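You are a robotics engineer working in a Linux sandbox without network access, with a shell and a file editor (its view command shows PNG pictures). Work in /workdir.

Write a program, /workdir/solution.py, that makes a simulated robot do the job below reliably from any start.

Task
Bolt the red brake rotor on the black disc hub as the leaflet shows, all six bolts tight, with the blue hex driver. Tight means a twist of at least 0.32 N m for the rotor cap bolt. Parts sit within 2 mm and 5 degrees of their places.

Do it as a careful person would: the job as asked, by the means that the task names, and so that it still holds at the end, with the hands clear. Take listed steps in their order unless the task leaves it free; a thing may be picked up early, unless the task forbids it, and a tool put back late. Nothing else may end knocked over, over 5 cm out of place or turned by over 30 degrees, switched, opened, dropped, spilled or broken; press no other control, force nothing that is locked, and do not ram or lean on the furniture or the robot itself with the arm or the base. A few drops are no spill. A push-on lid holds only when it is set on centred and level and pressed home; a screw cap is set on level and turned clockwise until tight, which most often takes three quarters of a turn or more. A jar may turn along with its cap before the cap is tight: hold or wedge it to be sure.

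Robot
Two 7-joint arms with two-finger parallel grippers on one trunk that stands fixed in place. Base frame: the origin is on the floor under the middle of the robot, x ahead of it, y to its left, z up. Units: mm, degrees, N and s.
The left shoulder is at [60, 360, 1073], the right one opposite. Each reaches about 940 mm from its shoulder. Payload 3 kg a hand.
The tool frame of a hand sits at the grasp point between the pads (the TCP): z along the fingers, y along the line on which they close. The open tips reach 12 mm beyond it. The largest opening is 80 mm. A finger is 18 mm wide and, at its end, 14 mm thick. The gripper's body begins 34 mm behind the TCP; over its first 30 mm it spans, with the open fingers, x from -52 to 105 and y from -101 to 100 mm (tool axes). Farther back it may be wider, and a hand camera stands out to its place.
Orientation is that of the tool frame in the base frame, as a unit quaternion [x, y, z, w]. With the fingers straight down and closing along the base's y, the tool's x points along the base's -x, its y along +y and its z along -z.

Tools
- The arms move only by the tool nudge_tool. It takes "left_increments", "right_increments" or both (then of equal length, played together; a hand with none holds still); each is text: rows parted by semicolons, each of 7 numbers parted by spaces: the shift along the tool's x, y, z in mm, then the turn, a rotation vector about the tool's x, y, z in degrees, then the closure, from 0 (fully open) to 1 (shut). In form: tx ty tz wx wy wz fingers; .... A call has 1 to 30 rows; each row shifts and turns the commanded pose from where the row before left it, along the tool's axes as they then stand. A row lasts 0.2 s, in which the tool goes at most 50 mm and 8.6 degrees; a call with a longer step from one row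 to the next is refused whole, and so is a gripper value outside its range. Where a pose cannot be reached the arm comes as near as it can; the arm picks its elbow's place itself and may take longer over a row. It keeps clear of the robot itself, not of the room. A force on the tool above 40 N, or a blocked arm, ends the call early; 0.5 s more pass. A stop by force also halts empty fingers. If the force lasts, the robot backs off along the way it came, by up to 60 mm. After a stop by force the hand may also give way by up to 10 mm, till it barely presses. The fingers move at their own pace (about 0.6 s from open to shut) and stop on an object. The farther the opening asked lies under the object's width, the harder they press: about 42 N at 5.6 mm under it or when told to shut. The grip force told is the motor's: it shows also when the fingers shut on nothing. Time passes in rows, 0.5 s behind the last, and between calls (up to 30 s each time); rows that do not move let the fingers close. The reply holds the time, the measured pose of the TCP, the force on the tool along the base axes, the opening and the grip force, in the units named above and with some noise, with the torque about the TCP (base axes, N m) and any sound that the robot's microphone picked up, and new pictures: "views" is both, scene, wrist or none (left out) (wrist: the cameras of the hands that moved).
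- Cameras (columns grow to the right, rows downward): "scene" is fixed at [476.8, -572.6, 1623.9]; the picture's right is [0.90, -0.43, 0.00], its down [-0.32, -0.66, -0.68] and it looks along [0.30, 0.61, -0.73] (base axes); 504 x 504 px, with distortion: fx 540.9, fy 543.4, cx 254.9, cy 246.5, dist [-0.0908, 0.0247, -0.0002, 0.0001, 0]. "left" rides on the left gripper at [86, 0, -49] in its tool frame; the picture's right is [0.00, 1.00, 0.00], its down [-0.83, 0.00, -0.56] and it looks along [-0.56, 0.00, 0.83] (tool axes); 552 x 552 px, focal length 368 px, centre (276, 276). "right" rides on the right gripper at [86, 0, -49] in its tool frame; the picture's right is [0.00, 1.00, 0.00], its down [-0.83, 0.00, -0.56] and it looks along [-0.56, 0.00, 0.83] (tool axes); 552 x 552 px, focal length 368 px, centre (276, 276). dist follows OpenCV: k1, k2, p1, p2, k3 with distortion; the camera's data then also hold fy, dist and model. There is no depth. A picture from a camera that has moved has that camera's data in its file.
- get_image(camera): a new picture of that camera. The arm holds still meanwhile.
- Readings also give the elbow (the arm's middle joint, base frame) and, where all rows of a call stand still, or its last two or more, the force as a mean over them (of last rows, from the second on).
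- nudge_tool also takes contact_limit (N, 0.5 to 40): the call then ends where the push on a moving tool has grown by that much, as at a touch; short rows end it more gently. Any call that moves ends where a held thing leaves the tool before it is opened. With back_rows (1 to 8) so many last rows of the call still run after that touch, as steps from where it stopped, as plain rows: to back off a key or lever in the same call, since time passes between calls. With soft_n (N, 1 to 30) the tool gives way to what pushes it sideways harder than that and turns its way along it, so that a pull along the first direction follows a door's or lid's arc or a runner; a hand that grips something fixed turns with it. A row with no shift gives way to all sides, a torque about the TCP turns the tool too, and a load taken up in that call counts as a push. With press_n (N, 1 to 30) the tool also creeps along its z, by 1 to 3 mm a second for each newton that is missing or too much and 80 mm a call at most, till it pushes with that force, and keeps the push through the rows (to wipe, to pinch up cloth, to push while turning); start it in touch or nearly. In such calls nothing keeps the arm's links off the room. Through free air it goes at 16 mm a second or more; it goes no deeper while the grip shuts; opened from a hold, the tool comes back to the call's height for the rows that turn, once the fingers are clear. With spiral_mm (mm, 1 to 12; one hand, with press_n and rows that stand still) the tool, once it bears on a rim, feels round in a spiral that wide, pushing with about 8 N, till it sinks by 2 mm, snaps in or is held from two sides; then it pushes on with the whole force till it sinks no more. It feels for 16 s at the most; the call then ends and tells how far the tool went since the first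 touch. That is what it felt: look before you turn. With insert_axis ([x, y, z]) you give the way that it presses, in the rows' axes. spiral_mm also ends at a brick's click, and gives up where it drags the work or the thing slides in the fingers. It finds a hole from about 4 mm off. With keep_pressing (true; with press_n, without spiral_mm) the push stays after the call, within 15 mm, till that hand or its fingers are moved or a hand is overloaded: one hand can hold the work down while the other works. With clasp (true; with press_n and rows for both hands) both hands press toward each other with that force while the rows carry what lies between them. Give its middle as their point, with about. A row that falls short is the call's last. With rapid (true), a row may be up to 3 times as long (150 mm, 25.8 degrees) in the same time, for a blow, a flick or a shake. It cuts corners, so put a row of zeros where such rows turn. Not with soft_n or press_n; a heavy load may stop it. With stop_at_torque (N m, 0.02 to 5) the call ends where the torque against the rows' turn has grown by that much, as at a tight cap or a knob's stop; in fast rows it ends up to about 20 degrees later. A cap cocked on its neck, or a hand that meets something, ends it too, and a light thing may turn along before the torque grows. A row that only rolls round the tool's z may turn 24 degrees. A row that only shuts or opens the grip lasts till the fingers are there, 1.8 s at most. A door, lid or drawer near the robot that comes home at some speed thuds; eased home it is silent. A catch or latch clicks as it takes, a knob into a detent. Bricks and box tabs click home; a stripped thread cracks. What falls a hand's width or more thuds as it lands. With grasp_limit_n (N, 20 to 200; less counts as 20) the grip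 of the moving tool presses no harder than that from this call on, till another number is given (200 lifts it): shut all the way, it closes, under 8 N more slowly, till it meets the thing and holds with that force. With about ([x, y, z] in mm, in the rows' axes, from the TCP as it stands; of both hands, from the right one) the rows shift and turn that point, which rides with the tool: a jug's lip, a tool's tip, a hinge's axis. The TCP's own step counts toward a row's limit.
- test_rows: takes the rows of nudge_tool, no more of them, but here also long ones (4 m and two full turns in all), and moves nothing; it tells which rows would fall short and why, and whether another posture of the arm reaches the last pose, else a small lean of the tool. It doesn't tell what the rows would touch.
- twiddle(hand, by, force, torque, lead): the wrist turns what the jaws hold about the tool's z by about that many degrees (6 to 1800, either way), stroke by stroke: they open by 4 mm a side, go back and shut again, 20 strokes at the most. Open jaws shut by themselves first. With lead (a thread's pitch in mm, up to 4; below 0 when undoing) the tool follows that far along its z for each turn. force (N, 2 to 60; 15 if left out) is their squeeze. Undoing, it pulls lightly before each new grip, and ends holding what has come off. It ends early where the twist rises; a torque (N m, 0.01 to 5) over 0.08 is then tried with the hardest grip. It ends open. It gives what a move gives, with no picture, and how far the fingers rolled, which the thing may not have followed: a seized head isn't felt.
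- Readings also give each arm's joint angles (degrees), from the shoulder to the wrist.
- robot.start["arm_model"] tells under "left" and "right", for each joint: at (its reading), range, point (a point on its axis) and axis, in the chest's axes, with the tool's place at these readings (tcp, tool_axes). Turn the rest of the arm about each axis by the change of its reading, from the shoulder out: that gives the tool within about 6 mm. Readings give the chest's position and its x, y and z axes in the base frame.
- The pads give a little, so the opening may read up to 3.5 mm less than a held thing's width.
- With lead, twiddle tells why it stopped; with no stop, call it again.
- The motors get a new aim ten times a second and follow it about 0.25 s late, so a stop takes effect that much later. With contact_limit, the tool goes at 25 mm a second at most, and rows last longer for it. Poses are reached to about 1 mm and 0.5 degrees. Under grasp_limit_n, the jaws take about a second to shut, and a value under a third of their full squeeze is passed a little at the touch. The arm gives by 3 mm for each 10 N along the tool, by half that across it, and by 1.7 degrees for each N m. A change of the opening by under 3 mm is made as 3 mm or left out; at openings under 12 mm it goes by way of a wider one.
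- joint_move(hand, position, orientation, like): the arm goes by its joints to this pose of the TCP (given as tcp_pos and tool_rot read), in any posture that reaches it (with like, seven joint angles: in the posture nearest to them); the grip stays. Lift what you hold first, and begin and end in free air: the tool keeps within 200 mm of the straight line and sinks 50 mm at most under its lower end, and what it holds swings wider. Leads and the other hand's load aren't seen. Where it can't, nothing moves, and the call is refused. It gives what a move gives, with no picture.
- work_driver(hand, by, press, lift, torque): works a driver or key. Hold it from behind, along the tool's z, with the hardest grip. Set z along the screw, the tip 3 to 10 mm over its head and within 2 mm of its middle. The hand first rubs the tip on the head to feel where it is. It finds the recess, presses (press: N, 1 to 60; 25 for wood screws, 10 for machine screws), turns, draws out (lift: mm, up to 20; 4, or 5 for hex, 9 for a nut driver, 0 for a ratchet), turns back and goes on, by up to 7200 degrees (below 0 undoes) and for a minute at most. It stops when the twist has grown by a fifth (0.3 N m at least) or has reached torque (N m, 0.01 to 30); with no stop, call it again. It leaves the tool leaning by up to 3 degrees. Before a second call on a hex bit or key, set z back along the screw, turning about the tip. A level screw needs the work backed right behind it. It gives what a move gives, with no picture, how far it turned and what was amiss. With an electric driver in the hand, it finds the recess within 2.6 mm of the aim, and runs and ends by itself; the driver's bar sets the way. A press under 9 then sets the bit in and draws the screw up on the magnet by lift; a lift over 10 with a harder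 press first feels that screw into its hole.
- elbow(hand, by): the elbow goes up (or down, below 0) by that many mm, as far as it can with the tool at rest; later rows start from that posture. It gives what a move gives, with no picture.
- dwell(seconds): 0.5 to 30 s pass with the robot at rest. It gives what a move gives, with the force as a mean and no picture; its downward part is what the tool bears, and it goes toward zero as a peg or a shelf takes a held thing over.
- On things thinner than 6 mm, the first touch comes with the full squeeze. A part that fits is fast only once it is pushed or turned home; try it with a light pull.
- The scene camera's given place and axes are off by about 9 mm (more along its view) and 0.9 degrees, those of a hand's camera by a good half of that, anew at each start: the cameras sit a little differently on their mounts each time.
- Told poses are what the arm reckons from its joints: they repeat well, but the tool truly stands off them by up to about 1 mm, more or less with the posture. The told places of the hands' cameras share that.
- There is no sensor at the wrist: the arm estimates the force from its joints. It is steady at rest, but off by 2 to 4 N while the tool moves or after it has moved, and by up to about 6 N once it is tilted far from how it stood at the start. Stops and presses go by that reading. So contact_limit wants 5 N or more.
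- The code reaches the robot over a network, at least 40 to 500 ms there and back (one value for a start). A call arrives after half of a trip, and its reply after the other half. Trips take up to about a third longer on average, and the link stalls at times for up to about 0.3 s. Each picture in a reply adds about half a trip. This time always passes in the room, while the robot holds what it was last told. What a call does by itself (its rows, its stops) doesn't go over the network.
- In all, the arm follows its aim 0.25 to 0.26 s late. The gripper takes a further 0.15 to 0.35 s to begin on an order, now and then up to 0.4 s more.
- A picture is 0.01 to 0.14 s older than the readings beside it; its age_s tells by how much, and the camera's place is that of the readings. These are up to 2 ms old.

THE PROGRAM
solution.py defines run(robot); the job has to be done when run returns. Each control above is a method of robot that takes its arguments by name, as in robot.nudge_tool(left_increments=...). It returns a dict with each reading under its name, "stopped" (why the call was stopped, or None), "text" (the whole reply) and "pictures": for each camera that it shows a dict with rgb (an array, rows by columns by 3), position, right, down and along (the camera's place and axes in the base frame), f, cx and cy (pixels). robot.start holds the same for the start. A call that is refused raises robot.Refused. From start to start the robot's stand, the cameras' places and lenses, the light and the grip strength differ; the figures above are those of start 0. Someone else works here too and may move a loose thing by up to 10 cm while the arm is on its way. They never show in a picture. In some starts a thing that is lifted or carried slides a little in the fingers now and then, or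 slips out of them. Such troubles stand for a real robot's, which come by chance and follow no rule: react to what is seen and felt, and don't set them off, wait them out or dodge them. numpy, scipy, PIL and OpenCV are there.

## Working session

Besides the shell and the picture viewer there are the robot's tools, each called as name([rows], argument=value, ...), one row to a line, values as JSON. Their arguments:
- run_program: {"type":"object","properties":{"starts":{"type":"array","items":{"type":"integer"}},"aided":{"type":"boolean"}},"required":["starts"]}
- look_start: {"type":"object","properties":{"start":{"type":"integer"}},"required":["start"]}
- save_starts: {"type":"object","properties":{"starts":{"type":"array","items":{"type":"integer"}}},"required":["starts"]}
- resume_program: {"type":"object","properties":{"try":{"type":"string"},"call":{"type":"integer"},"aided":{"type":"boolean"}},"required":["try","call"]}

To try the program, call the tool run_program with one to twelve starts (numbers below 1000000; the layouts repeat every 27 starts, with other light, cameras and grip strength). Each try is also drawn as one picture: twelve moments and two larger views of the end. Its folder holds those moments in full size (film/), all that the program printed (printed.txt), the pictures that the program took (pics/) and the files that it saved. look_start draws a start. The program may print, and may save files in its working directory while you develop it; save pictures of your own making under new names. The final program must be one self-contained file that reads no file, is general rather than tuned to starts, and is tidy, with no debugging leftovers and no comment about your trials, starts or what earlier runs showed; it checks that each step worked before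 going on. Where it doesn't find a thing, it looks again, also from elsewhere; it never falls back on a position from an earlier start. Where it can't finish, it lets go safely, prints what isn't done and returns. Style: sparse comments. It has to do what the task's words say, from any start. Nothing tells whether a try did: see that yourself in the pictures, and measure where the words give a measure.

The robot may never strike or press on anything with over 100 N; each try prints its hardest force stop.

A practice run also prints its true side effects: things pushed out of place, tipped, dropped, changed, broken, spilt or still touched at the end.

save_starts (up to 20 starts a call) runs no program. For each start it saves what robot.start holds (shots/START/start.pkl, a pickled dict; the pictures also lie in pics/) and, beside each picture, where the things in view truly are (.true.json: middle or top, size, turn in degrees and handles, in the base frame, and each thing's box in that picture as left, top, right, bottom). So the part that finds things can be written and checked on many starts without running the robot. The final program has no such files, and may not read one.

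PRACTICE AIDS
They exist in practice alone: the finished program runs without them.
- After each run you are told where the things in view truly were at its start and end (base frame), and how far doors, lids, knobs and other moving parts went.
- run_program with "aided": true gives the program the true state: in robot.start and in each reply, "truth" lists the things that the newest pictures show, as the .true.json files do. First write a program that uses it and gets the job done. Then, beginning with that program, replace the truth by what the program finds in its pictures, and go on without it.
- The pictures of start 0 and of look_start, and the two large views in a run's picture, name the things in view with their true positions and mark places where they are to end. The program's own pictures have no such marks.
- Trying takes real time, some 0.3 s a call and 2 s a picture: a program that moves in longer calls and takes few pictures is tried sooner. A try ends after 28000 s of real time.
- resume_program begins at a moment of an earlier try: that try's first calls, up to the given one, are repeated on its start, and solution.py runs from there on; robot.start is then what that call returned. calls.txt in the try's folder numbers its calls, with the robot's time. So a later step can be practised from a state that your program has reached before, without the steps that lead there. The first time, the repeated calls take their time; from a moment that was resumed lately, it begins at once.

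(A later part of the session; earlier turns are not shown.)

View /workdir/v/a.png

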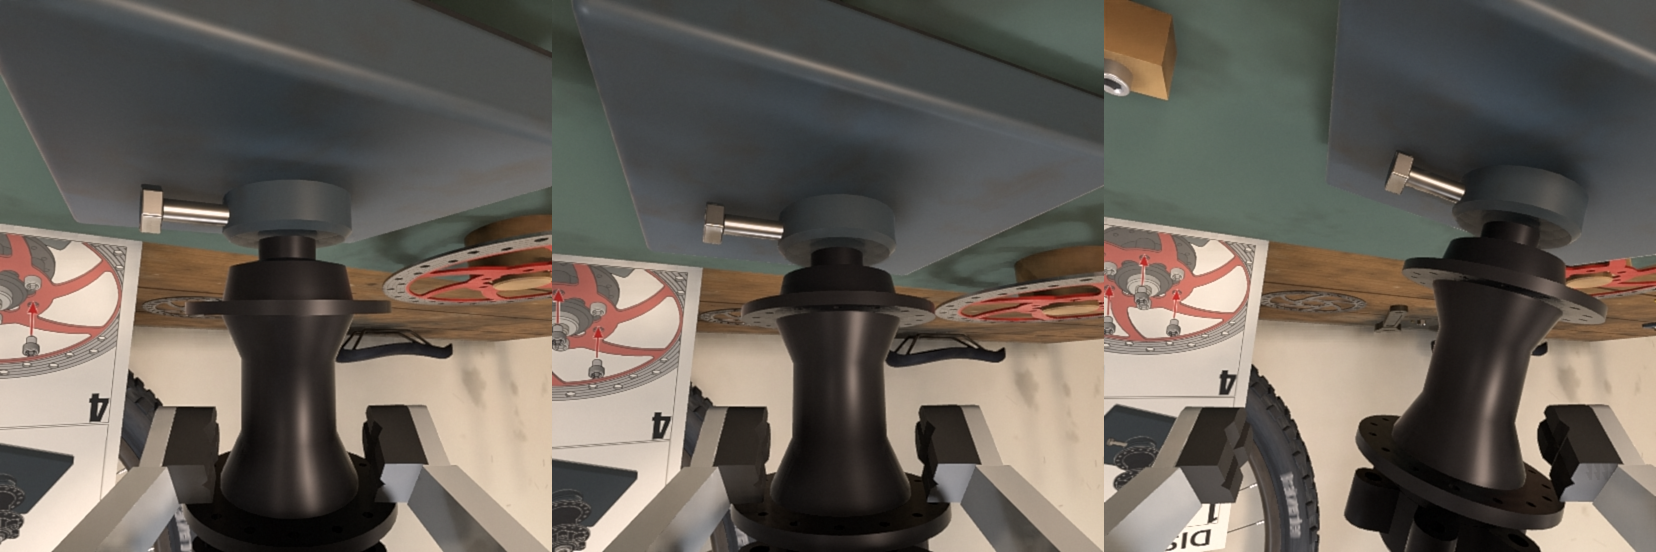

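```bash
cd /workdir; wc -l dev/{a_head,b_vis,c_parts,d_arm,e_job,z_debug}.py; cat build.sh resume.sh; cat dev/a_head.py dev/b_vis.py
```

```text
   75 dev/a_head.py
  257 dev/b_vis.py
  101 dev/c_parts.py
  171 dev/d_arm.py
  508 dev/e_job.py
   98 dev/z_debug.py
 1210 total
#!/bin/bash
# build.sh [final | extra files]
cd /workdir
if [ "$1" = final ]; then cat dev/{a_head,b_vis,c_parts,d_arm,e_job}.py | grep -v '#D$' > solution.py
else cat dev/{a_head,b_vis,c_parts,d_arm,e_job,z_debug}.py "$@" > solution.py; fi
python3 -c "import ast;ast.parse(open('solution.py').read())" && wc -l solution.py
#!/bin/bash
# resume.sh STATE_FILE [python lines file]: builds a solution that goes on from that state
cd /workdir
python3 - "$1" <<'PY' > /tmp/resume.py
import sys, base64
print("import base64\n_state = pickle.loads(base64.b64decode(%r))\nJob = lambda robot: restored(robot, _state)" % base64.b64encode(open(sys.argv[1], 'rb').read()))
PY
./build.sh /tmp/resume.py $2
"""Bolts the brake rotor on the disc hub: the left arm sets the rotor, the right arm fits and drives the bolts."""
import cv2
import numpy as np
from scipy.ndimage import map_coordinates
from scipy.optimize import least_squares
from scipy.spatial.transform import Rotation

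UP = np.array([0.0, 0.0, 1.0])
DOWN = np.diag([-1.0, 1.0, -1.0])


class Trouble(Exception):
    pass


def vec(x=0.0, y=0.0, z=0.0):
    return np.array([x, y, z], float)


def rot(axis, degrees):
    return Rotation.from_euler(axis, degrees, degrees=True).as_matrix()


def spin(vector):
    return Rotation.from_rotvec(vector, degrees=True).as_matrix()


def polar(radius, degrees, z=0.0):
    a = np.radians(degrees)
    return np.stack(np.broadcast_arrays(radius * np.cos(a), radius * np.sin(a), z), -1)


def bearing(v):
    return np.degrees(np.arctan2(v[1], v[0]))


def level(v):
    return np.hypot(v[0], v[1])


def wrap(angle, period=360.0):
    return (angle + period / 2) % period - period / 2


def unit(v):
    return v / (np.linalg.norm(v, axis=-1, keepdims=True) + 1e-9)


class Pose:
    def __init__(self, p, R=np.eye(3)):
        self.p, self.R = np.array(p, float), np.array(R, float)

    def __call__(self, points):
        return np.asarray(points, float) @ self.R.T + self.p

    def __matmul__(self, other):
        return Pose(self(other.p), self.R @ other.R)

    def inverse(self):
        return Pose(-self.p @ self.R, self.R.T)

    def moved(self, shift, turn=(0, 0, 0)):
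        return Pose(self.p + shift, spin(turn) @ self.R)

    @property
    def yaw(self):
        return bearing(self.R[:, 0])

    @property
    def tilt(self):
        return np.degrees(np.arccos(min(1.0, abs(self.R[2, 2]))))


def upright(p, yaw):
    return Pose(p, rot('z', yaw))


# ---------------------------------------------------------------- pictures

CHANNELS = {'light': (.33, .34, .33), 'dark': (-.33, -.34, -.33), 'red': (1, -.7, -.3), 'blue': (-.7, -.3, 1),
            'wood': (1, -.3, -.7), 'steel': (-.8, .1, 1), 'cool': (0, .5, .5)}
CAMERA = Pose([86, 0, -48.9], Rotation.from_matrix([[0, -.8271, -.5621], [1, 0, 0], [0, -.5621, .8271]]).as_matrix())


class View:
    """A hand camera's picture. mount, the camera's offset from its told place, is shared by its pictures."""

    def __init__(self, picture, mount, opening):
        axes = np.array([picture['right'], picture['down'], picture['along']]).T
        self.told = Pose(picture['position'], Rotation.from_matrix(axes).as_matrix())
        self.tool = self.told @ CAMERA.inverse()
        self.rgb = picture['rgb'].astype(np.float32)
        self.f, self.centre = picture['f'], np.array([picture['cx'], picture['cy']]) - 0.5
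        self.mount, self.opening = mount, opening
        self.cache = {'all': np.ones(self.rgb.shape[:2], np.float32)}
        self.cache['free'] = self.cache['all'].copy()
        for side in (1, -1):
            for ys, zs in (((-.5, 15), (-5, 12)), ((8, 30), (-34, -4))):
                self.hide(self.tool(box((-9.5, 9.5), side * (opening / 2 + np.array(ys)), zs)))

    def hide(self, solid):
        cv2.fillConvexPoly(self.cache['free'], cv2.convexHull(self.project(solid).astype(np.int32)), 0)

    def camera(self, mount=None):
        mount = self.mount if mount is None else mount
        return self.told @ Pose(mount[:3], spin(mount[3:]))

    def project(self, points, mount=None):
        q = self.camera(mount).inverse()(points)
        return q[..., :2] / np.maximum(q[..., 2:], 1.0) * self.f + self.centre

    def channel(self, name):
        if name not in self.cache:
            if name in CHANNELS:
                image = cv2.GaussianBlur(self.rgb @ np.float32(CHANNELS[name]), (0, 0), 0.7)
            elif name == 'black':
                light = self.channel('light')
                image = np.clip(2.6 - 3 * light / np.median(light), 0, 1)
            elif name == 'log':
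                image = np.log(self.channel('light') + 8)
            elif name == 'gloom':
                image = -60 * self.channel('log')
            else:
                image = self.channel(name[:-4]) / (self.channel('light') + 15)
            self.cache[name] = image
        return self.cache[name]

    def sample(self, name, uv):
        return map_coordinates(self.channel(name), [uv[..., 1], uv[..., 0]], order=1)

    def plan(self, name, centre, half, step):
        """The level plane through centre as seen from above (rows along y), and where the picture covers it."""
        axis = np.arange(-half, half + step / 2, step)
        grid = np.dstack([*np.meshgrid(axis, axis), np.zeros((len(axis),) * 2)]) + centre
        uv = self.project(grid).astype(np.float32)
        image, free = (cv2.remap(self.channel(n), uv[..., 0], uv[..., 1], cv2.INTER_LINEAR) for n in (name, 'free'))
        return image, free > 0.99


class Edge:
    """A closed flat outline, counterclockwise round where the channel is high, on a wall that deep."""

    def __init__(self, points, channel, wall=0.0, step=4.0):
        ring = np.vstack([points, points[:1]])
        s = np.r_[0, np.cumsum(np.linalg.norm(np.diff(ring, axis=0), axis=1))]
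        at = np.linspace(0, s[-1], max(6, int(s[-1] / step)), endpoint=False) + 0.3

        def on_ring(d):
            return np.stack([np.interp(d, s, ring[:, i], period=s[-1]) for i in range(3)], -1)

        self.points, self.tangents = on_ring(at), unit(on_ring(at + step / 4) - on_ring(at - step / 4))
        self.channel, self.wall = channel, wall

    def samples(self, camera):
        outward = np.cross(self.tangents, UP)
        sight = self.points - camera.p
        shows_wall = np.sum(outward * sight, 1) < 0
        normals = unit(np.cross(sight, self.tangents))
        return self.points - np.outer(shows_wall, UP) * self.wall, normals


class Solid:
    """A convex body on which the channel is high; it is seen by its silhouette."""

    def __init__(self, points, channel, step=4.0):
        self.points, self.channel, self.step = np.reshape(points, (-1, 3)), channel, step

    def samples(self, camera):
        q = camera.inverse()(self.points)
        hull = cv2.convexHull(np.float32(q[:, :2] / np.maximum(q[:, 2:], 1.0)), returnPoints=False).ravel()
        ring = self.points[np.r_[hull, hull[0]]]
        s = np.r_[0, np.cumsum(np.linalg.norm(np.diff(ring, axis=0), axis=1))]
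        at = np.arange(self.step / 2, s[-1], self.step)
        points = np.stack([np.interp(at, s, ring[:, i]) for i in range(3)], -1)
        tangents = np.diff(ring, axis=0)[np.searchsorted(s, at) - 1]
        return points, unit(np.cross(tangents, points - camera.p))


class Line:
    """A straight edge; the channel falls toward outward."""

    def __init__(self, start, end, outward, channel, n=10):
        self.points, self.outward, self.channel = np.linspace(start, end, n), outward, channel

    def samples(self, camera):
        normals = unit(np.cross(self.points - camera.p, self.points[-1] - self.points[0]))
        return self.points, normals * np.sign(normals @ self.outward)[:, None]


def circle(radius, centre=(0, 0, 0), n=24):
    return polar(radius, np.arange(n) * 360 / n) + centre


def cylinder(radius, low, high, centre=(0, 0, 0)):
    return np.vstack([circle(radius, vec(z=z) + centre) for z in (low, high)])


def box(xs, ys, zs):
    return np.array([[x, y, z] for x in xs for y in ys for z in zs], float)


def find_edges(view, model, pose, reach, within='free'):
    """Model points in view, their normals in the picture, and the best edge within reach pixels of each."""
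    camera = pose.inverse() @ view.camera()
    offsets = np.arange(-reach - 1.5, reach + 1.6, 0.5)
    found = []
    for channel in sorted({piece.channel for piece in model}):
        points, normals = map(np.vstack, zip(*(piece.samples(camera) for piece in model if piece.channel == channel)))
        uv = view.project(pose(points))
        normals = unit((normals @ camera.R)[:, :2])
        line = uv[:, None] + offsets[:, None] * normals[:, None]
        seen = view.sample(within, line[:, [0, -1]]).min(1) > 0.99
        points, normals, uv, line = points[seen], normals[seen], uv[seen], line[seen]
        profile = view.sample(channel, line)
        fall, inner = profile[:, :-4] - profile[:, 4:], offsets[2:-2]
        peaks = (fall[:, 1:-1] >= fall[:, :-2]) & (fall[:, 1:-1] > fall[:, 2:])
        best = np.argmax(peaks * fall[:, 1:-1] * np.exp(-0.5 * (inner[1:-1] / reach) ** 2), 1) + 1
        row = np.arange(len(best))
        a, b, c = fall[row, best - 1], fall[row, best], fall[row, best + 1]
        offset = inner[best] + 0.25 * (a - c) / np.minimum(a - 2 * b + c, -1e-6)
        weight = peaks[row, best - 1] * np.clip((b - 2) / (4 + 0.1 * view.sample('light', uv)), 0, 1)
        found.append(np.c_[points, normals, uv + np.clip(offset, -reach, reach)[:, None] * normals, weight])
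    return np.vstack(found)


LEVEL, FLAT, FREE = (0, 1, 2, 5), (0, 1, 5), (0, 1, 2, 3, 4, 5)


def pad_outline(opening):
    edges = [((8.7, 9.55, -3), (8.7, 9.5, 9.5), (0, 1, 0)), ((-7.5, 8, -4.75), (7.5, 8, -4.75), (0, 1, 0)),
             ((8.7, 7.5, 11.06), (8.7, 1.5, 11.06), (0, 0, 1)), ((-8.7, 1.5, -4.3), (-8.7, 6.5, -4.3), (-1, 0, 0))]
    return [Line(*((np.add(p, vec(y=opening / 2)) * side) for p in (a, b)), np.multiply(out, side), 'dark')
            for side in ([1, 1, 1], [1, -1, 1]) for a, b, out in edges]


def softened(miss, scale):
    return np.sign(miss) * scale * np.sqrt(np.log1p((miss / scale) ** 2))


def misses(view, pose, edges, mount=None):
    return np.sum((view.project(pose(edges[:, :3]), mount) - edges[:, 5:7]) * edges[:, 3:5], 1)


def match(model, views, pose):
    """The share of the outline that lies on edges, in the picture where it is least."""
    found = [(v, find_edges(v, model, pose, 2)) for v in views]
    return min(np.sum((abs(misses(v, pose, e)) < 1) & (e[:, 7] > 0.25)) / max(len(e), 10) for v, e in found)


def fit(model, views, pose, free=LEVEL, reaches=(6, 4, 2.5, 2), calibrate=False):
    """Refines the free parts of a pose and, on request, the camera's mount."""
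    mount, n = views[0].mount, len(free)

    def changed(x):
        step = np.zeros(6)
        step[list(free)] = x[:n]
        return pose.moved(step[:3], step[3:])

    def cost(x):
        at, trial = changed(x), mount + x[n:] if calibrate else None
        miss = np.concatenate([misses(v, fixed or at, e, trial) for v, fixed, e in found])
        prior = trial / np.repeat([5, .5 if model else .01], 3) if calibrate else []
        return np.r_[softened(miss, reach / 4) * np.sqrt(weights), prior, x[:n] * 0.02]

    for reach in reaches:
        found = [(v, None, find_edges(v, model, pose, reach)) for v in views if model]
        if calibrate:
            found += [(v, v.tool, find_edges(v, pad_outline(v.opening), v.tool, reach, 'all')) for v in views]
        weights = np.concatenate([e[:, 7] for _, _, e in found])
        if weights.sum() < 4:
            break
        x = least_squares(cost, np.zeros(n + 6 * calibrate), x_scale='jac', max_nfev=15).x
        pose = changed(x)
        if calibrate:
            mount += x[n:]
    return pose


def seat_camera(view):
    """Finds the camera's place on its mount from the finger pads in its picture."""
    camera = view.tool.inverse() @ view.camera()
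    points, normals = map(np.vstack, zip(*(line.samples(camera) for line in pad_outline(view.opening))))
    across = 3 * unit((normals @ camera.R)[:, :2])
    shifts = box(*[np.arange(-16, 16.5)] * 2, np.arange(-20, 20.5))
    q = camera.inverse()(points) - shifts[:, None]
    uv = np.float32(q[..., :2] / q[..., 2:] * view.f + view.centre)
    step = np.clip(view.sample('log', uv + across) - view.sample('log', uv - across), -.2, .6)
    step = step.reshape(len(shifts), 8, -1).mean(2)
    view.mount[:3] += shifts[np.argmax(step[:, [0, 1, 4, 5]].min(1) + step.mean(1))]
    fit([], [view], view.tool, (), calibrate=True)


def stencil(polygons, half, step, yaw):
    """A plan-view template from (outline, value) pairs."""
    fine, size = step / 4, int(half / step) * 2 + 1
    image = np.zeros((size * 4,) * 2, np.float32)
    for outline, value in polygons:
        pixels = (outline @ rot('z', yaw).T)[:, :2] / fine + size * 2 - 0.5
        cv2.fillPoly(image, [np.round(pixels).astype(np.int32)], value)
    return cv2.resize(image, (size, size), interpolation=cv2.INTER_AREA)


def correlate(image, template):
    return cv2.filter2D(np.float32(image), -1, template, borderType=cv2.BORDER_CONSTANT)


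def peak(score, centre, step):
    row, column = np.unravel_index(np.argmax(score), score.shape)
    return score[row, column], centre + vec(column - score.shape[1] // 2, row - score.shape[0] // 2) * step


def search(views, mark, polygons, size, centre, half, step, heights, yaws):
    """The level pose at which a template's marked parts show mark(view) and its negative parts do not."""
    templates = [stencil(polygons, size, step, yaw) for yaw in yaws]
    templates = [t / np.where(t > 0, t[t > 0].sum(), -t[t < 0].sum()) for t in templates]
    best = -1.0, None
    for z in heights:
        at = vec(centre[0], centre[1], z)
        plans = [mark(view, at, half + size, step) for view in views]
        image = sum(p * seen for p, seen in plans) / np.maximum(sum(seen for _, seen in plans), 1)
        for yaw, template in zip(yaws, templates):
            score, p = peak(correlate(image, np.float32(template)), at, step)
            if score > best[0]:
                best = score, upright(p, yaw)
    return best[1], best[0]


def tint(name, low, high):
    def mark(view, *where):
        image, seen = view.plan(name + 'ness', *where)
        return np.clip((image - low) / (high - low), 0, 1), seen
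    return mark
```

```bash
cd /workdir; cat dev/c_parts.py dev/d_arm.py
```

```text
# ---------------------------------------------------------------- the parts

HOLE_RADIUS = 22.0
HOLES = -3.0 + 60 * np.arange(6)

# Rotor: the origin is the middle of its top face. A window is given by radius and the angles of its two sides.
WINDOW = np.array([[29.5, -15, 14], [31, -19.2, 19.6], [34, -18.7, 23.7], [36, -17.8, 25.9], [39, -16.1, 29.5],
                   [42, -14.5, 32.5], [45, -12.7, 35.7], [48, -11.1, 38.4], [51, -9.2, 41.3], [54, -7.5, 43.9],
                   [57, -5.6, 46.6], [60, -3.9, 48.8], [62, -2.5, 48.6], [63, 0, 46]])
WINDOWS = [np.vstack([polar(WINDOW[:, 0], WINDOW[:, 2]), polar(63, np.arange(42, 0, -4)),
                      polar(WINDOW[::-1, 0], WINDOW[::-1, 1]), polar(29.5, np.arange(-10, 14, 5))]) @ rot('z', a)
           for a in range(0, 360, 60)]
ROTOR = ([Edge(w, 'red', wall=2) for w in WINDOWS]
         + [Edge(circle(65.2, n=90), 'red'), Edge(circle(79.7, n=90), 'light', wall=0.8)]
         + [Edge(circle(2.4, polar(69 if k % 2 else 74.5, 10 * k, -0.3)), 'dark', step=2.5) for k in range(36)])
ROTOR_PLAN = [(circle(80), -1), (circle(65), 1), (circle(18), -1)] + [(w, -1) for w in WINDOWS]
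PEG_HEIGHT = 30.0


def find_rotor(views, centre, half, heights):
    guess, score = search(views, tint('red', .45, .8), ROTOR_PLAN, 82, centre, half, 2.5, heights, range(-30, 30, 5))
    return guess if score > 0.35 else None


# Hub: the origin is on its axis, level with the tops of the six bosses.
HUB_HEIGHT = 121.0
CAP = [Solid(cylinder(9.45, 4.8, 9.8), 'light', 2)]
HUB_BODY = CAP + [Solid(circle(29.1, vec(z=-18.3), 48), 'dark'), Solid(cylinder(29, -71.4, -68.2), 'dark')]
HUB_HOLES = [Edge(circle(2.3, polar(HOLE_RADIUS, a)), 'dark', step=1.5) for a in HOLES]


def find_hub(views, centre, half, z):
    step, score = 2.0, 0
    for height, outer, inner, weight in ((-19, 27, 0, 1), (-70, 27, 0, 1), (9, 7, 0, -.7), (0, 21, 14, .7),
                                         (-19, 42, 34, -1), (-70, 42, 34, -1)):
        plans = [view.plan('black', vec(centre[0], centre[1], z + height), half + 44, step) for view in views]
        image = sum(p * seen for p, seen in plans) / np.maximum(sum(seen for _, seen in plans), 1)
        ring = stencil([(circle(outer), 1), (circle(inner), 0)], outer + 2, step, 0)
        score = score + weight * correlate(image, ring / ring.sum())
    score, p = peak(score, vec(centre[0], centre[1], z), step)
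    return Pose(p) if score > 1.0 else None


def fit_hub(views, guess):
    body = fit(HUB_BODY, views, guess, (0, 1, 2), (9, 6, 4, 2.5))

    def hole_contrast(yaw):
        holes = body.p + polar(HOLE_RADIUS, HOLES + yaw)[:, None]
        return sum(np.median(v.sample('log', v.project(holes + circle(3.5, n=12))), 1).sum()
                   - v.sample('log', v.project(holes + circle(1, n=6))).mean(1).sum() for v in views)

    yaw = max(np.arange(-30, 30), key=hole_contrast)
    return fit(HUB_BODY + HUB_HOLES, views, upright(body.p, yaw), reaches=(3, 2, 2))


def oblong(x, y):
    return np.array([[-x, -y, 0], [x, -y, 0], [x, y, 0], [-x, y, 0]], float)


# Rack: the origin is the middle of its top face; it runs along its y.
RACK_HEIGHT = 18.0
SLOTS = [vec(y=y) for y in range(70, -71, -28)]
RACK = [Solid(box((-7.1, 7.1), (-81.8, 81.8), (-RACK_HEIGHT, 0)), 'wood', 3)]


def head_at(top):
    return Edge(circle(4.0, top - UP * 0.7), 'steel', step=1.2)


# Bolt: the origin is the middle of the head's top.
HEAD_HEIGHT, BOLT_LENGTH = 5.0, 13.0
HEAD = [head_at(vec())]
SHANK = [Solid(cylinder(2.35, 0.35 - BOLT_LENGTH, -6), 'cool', 0.5)]


def find_rack(views, centre, half, heights):
    plan = [(oblong(32, 102), -1), (oblong(8, 82), 1)]
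    middles = np.asarray(heights) - RACK_HEIGHT / 2
    guess, score = search(views, tint('wood', .1, .3), plan, 108, centre, half, 2.0, middles, range(-45, 46, 3))
    return guess.moved(UP * RACK_HEIGHT / 2) if score > 0.55 else None


# Driver: the origin is the middle of the handle, which runs along its x. Block: the origin is the mouth of its hole.
def rounded_box(x, y, z, r):
    ball = np.vstack([circle(r * np.cos(a), vec(z=r * np.sin(a)), 16) for a in np.radians(np.arange(-90, 91, 22.5))])
    return box((r - x, x - r), (r - y, y - r), (r - z, z - r))[:, None] + ball


TIP = vec(z=-113.7)
HANDLE = [Solid(rounded_box(38.7, 8.25, 9.35, 4.5), 'blue', 1.5)]
SHAFT = [Solid(cylinder(1.9, 0, 35), 'gloom', 1), Line((-1.85, -0.7, 0), (-1.85, 0.7, 0), (-1, 0, 0), 'gloom', 30)]
BLOCK_HEIGHT = 39.5
BLOCK = [Solid(box((-15.9, 15.9), (-15.9, 15.9), (-BLOCK_HEIGHT, 0)), 'wood', 3)]


def find_driver(views, centre, half, heights):
    plan = [(oblong(52, 26), -1), (oblong(40, 9), 1)]
    guess, score = search(views, tint('blue', .25, .55), plan, 60, centre, half, 2.0, heights, range(0, 180, 6))
    return guess if score > 0.45 else None


# ---------------------------------------------------------------- the arms

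REACH, ROLLS = 709.0, (-112, 195)
FINGERTIP = 12.0
GRIP_WIDTHS = {'hub': 57.5, 'rotor': 17.3, 'bolt': 7.2, 'driver': 17.0}
# Boxes (x range, y range, front z) in the tool frame; each runs back along the arm without end.
HAND = [((-22, 22), (-104, 104), -34), ((-52, 0), (-18, 18), -38), ((0, 105), (-15, 15), -38),
        ((-44, 44), (-44, 44), -100), ((-75, -20), (-75, -20), -105)]


def hand_pose(p, yaw, pitch=0.0):
    """Fingers down. At yaw 0 the camera is on the robot's side; a pitch swings the fingers away from the camera."""
    return Pose(p, rot('z', yaw) @ rot('y', -pitch) @ DOWN)


def gap(boxes, points):
    x, y, z = points.T
    return min(np.sqrt((x - np.clip(x, *xs)) ** 2 + (y - np.clip(y, *ys)) ** 2 + np.maximum(z - front, 0) ** 2).min(initial=999)
               for xs, ys, front in boxes)


def hand_clearance(tool, points):
    return gap(HAND, tool.inverse()(points))


def finger_clearance(tool, opening, points):
    return gap([((-9.2, 9.2), sorted(side * (opening / 2 + np.array(ys))), front) for side in (1, -1)
                for ys, front in (((0, 14.5), FINGERTIP), ((8, 30), -4))], tool.inverse()(points))


class Arm:
    def __init__(self, robot, side):
        self.robot, self.side, self.hand = robot, side, 1 if side == 'right' else -1
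        self.shoulder = robot.start['chest position'] + vec(60, -360 * self.hand)
        self.mount, self.bias = np.zeros(6), vec()
        self.closure, self.opening, self.floor, self.holds = 0.0, 80.0, 1000.0, None
        self.read(robot.start)
        self.aim = self.source = self.pose
        seat_camera(View(robot.start['pictures'][side], self.mount, self.width))

    def read(self, reply):
        names = 'tcp_pos', 'tool_rot', 'gripper_width', 'ft_force', 'torque'
        p, quaternion, self.width, self.force, torque = (reply[f'{self.side}_{name}'] for name in names)
        self.pose = Pose(p + self.bias, Rotation.from_quat(quaternion).as_matrix())
        self.twist = -self.pose.R[:, 2] @ torque

    def spare(self, pose):
        """How much farther the arm could stretch at this pose."""
        x, y, z = pose.inverse()(self.shoulder) + vec(z=207)
        return REACH - np.hypot(z, np.hypot(x, y) - 88)

    def split(self, pose):
        """Place, lean (a rotation vector) and yaw, the yaw unwound to the wrist's range."""
        lean = unit(np.cross(pose.R[:, 2], UP)) * pose.tilt
        azimuth = bearing(pose.p - self.shoulder)
        roll = self.hand * (bearing(spin(-lean) @ -pose.R[:, 0]) - azimuth)
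        return np.r_[pose.p, lean, azimuth + self.hand * (wrap(roll - 45) + 45)]

    def can_roll(self, pose):
        return ROLLS[0] <= self.hand * (self.split(pose)[6] - bearing(pose.p - self.shoulder)) <= ROLLS[1]

    def reaches(self, pose):
        return self.spare(pose) >= 0 and self.can_roll(pose)

    def yaw_at(self, place, roll):
        return bearing(place - self.shoulder) + self.hand * roll

    def leaned(self, pose, pivot):
        """The pose, swung about the pivot toward the shoulder until the arm reaches it."""
        axis = unit(np.cross(UP, self.shoulder - pivot))
        for angle in np.arange(0, 45, 0.25):
            swung = Pose(pivot, spin(axis * angle)) @ pose.moved(-pivot)
            if self.spare(swung) >= 0:
                return swung
        raise Trouble(f'out of the {self.side} arm\'s reach')

    def send(self, rows, **options):
        """Runs the rows; tells whether one of the stops that were asked for ended them."""
        text = '; '.join(' '.join(f'{v:.4f}' for v in (*row, self.closure)) for row in rows)
        reply = self.robot.nudge_tool(**{f'{self.side}_increments': text}, **options)
        self.read(reply)
        stop = reply['stopped']
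        if stop or 'out of reach' in reply['text']:
            self.aim = self.pose
        if self.holds and (abs(self.width - GRIP_WIDTHS[self.holds]) > 2.5 or 'left the tool' in (stop or '')):
            lost, self.holds = self.holds, None
            raise Trouble(f'the {lost} is not in the fingers')
        if stop and 'asked' not in stop and 'left the tool' not in stop:
            raise Trouble(f'the {self.side} hand was {stop}')
        return bool(stop)

    def go(self, *goals, mm=45.0, degrees=8.0, hold=0, **options):
        poses, start = [], self.split(self.aim)
        for end in map(self.split, goals):
            step = end - start
            n = int(np.ceil(max(np.linalg.norm(step[:3]) / mm, np.linalg.norm(step[3:]) / degrees) - 1e-3))
            poses += [Pose(s[:3], spin(s[3:6]) @ rot('z', s[6]) @ DOWN) for s in np.linspace(start, end, n + 1)[1:]]
            start = end
        poses += [poses[-1] if poses else self.aim] * hold
        for first in range(0, len(poses), 30):
            rows = []
            for pose in poses[first:first + 30]:
                step, self.aim = self.aim.inverse() @ pose, pose
                rows.append([*step.p, *Rotation.from_matrix(step.R).as_rotvec(degrees=True)])
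            if self.send(rows, **options):
                return True
        return False

    def travel(self, goal, **options):
        """Back along the fingers until all is clear, across, and in along the fingers."""
        def raised(pose):
            rise = max(0, self.floor + 100 * (self.holds == 'driver') - pose.p[2])
            return self.leaned(pose @ Pose(vec(z=rise / pose.R[2, 2])), pose.p)

        self.go(raised(self.aim), raised(goal), goal, **options)

    def correct(self):
        """Takes half of the measured miss into the aim; the other half is the joints' friction."""
        turn = Rotation.from_matrix(self.pose.R @ self.aim.R.T).as_rotvec(degrees=True)
        self.aim = self.aim.moved((self.pose.p - self.aim.p) / 2, turn / 2)

    def settle(self, goal):
        for _ in range(3):
            self.go(goal, mm=4, hold=2)
            if level(self.pose.p - goal.p) < 0.4:
                break
            self.correct()

    def roll(self, angle, pivot, step, before=(), after=0, **options):
        """Turns about the tool's z through a point of the tool, clockwise as seen from above."""
        n = int(np.ceil(abs(angle) / step))
        self.aim = self.aim @ Pose(pivot + vec(z=sum(before)), rot('z', angle)) @ Pose(-pivot)
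        rows = [[0, 0, z, 0, 0, 0] for z in before] + [[0, 0, 0, 0, 0, angle / n]] * n + [[0] * 6] * after
        return self.send(rows, about=pivot.round(2).tolist(), **options)

    def touch(self, goal, mm=1.0, limit=5):
        return self.go(goal, mm=mm, contact_limit=limit)

    def open(self, width):
        self.closure, self.opening, self.holds = 1 - width / 80, width, None
        self.go(hold=1)

    def shut(self, name):
        self.closure = 1.0
        self.go(hold=1)
        self.holds, self.source = name, self.pose
        self.go(hold=1)

    def let_go(self):
        """Sets what the hand holds down where it was taken, and opens."""
        if self.holds:
            self.travel(self.leaned(self.source.moved(UP * 60), self.source.p), mm=25, hold=2)
            self.touch(self.source.moved(-UP), 2, 7)
        self.open(self.opening)

    def look(self):
        view = View(self.robot.get_image(camera=self.side)['pictures'][self.side], self.mount, self.width)
        self.bias += 0.5 * (view.tool.p - self.pose.p)
        self.pose = view.tool
        self.correct()
        return view

    def look_at(self, target, distance, roll=0.0, pitch=0.0):
        R = hand_pose(target, self.yaw_at(target, roll), pitch).R
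        self.travel(self.leaned(Pose(target - R @ CAMERA(vec(z=distance)), R), target), hold=2)
        return self.look()

    def park(self):
        self.travel(hand_pose(vec(400, -400 * self.hand, 1150), 0))
```

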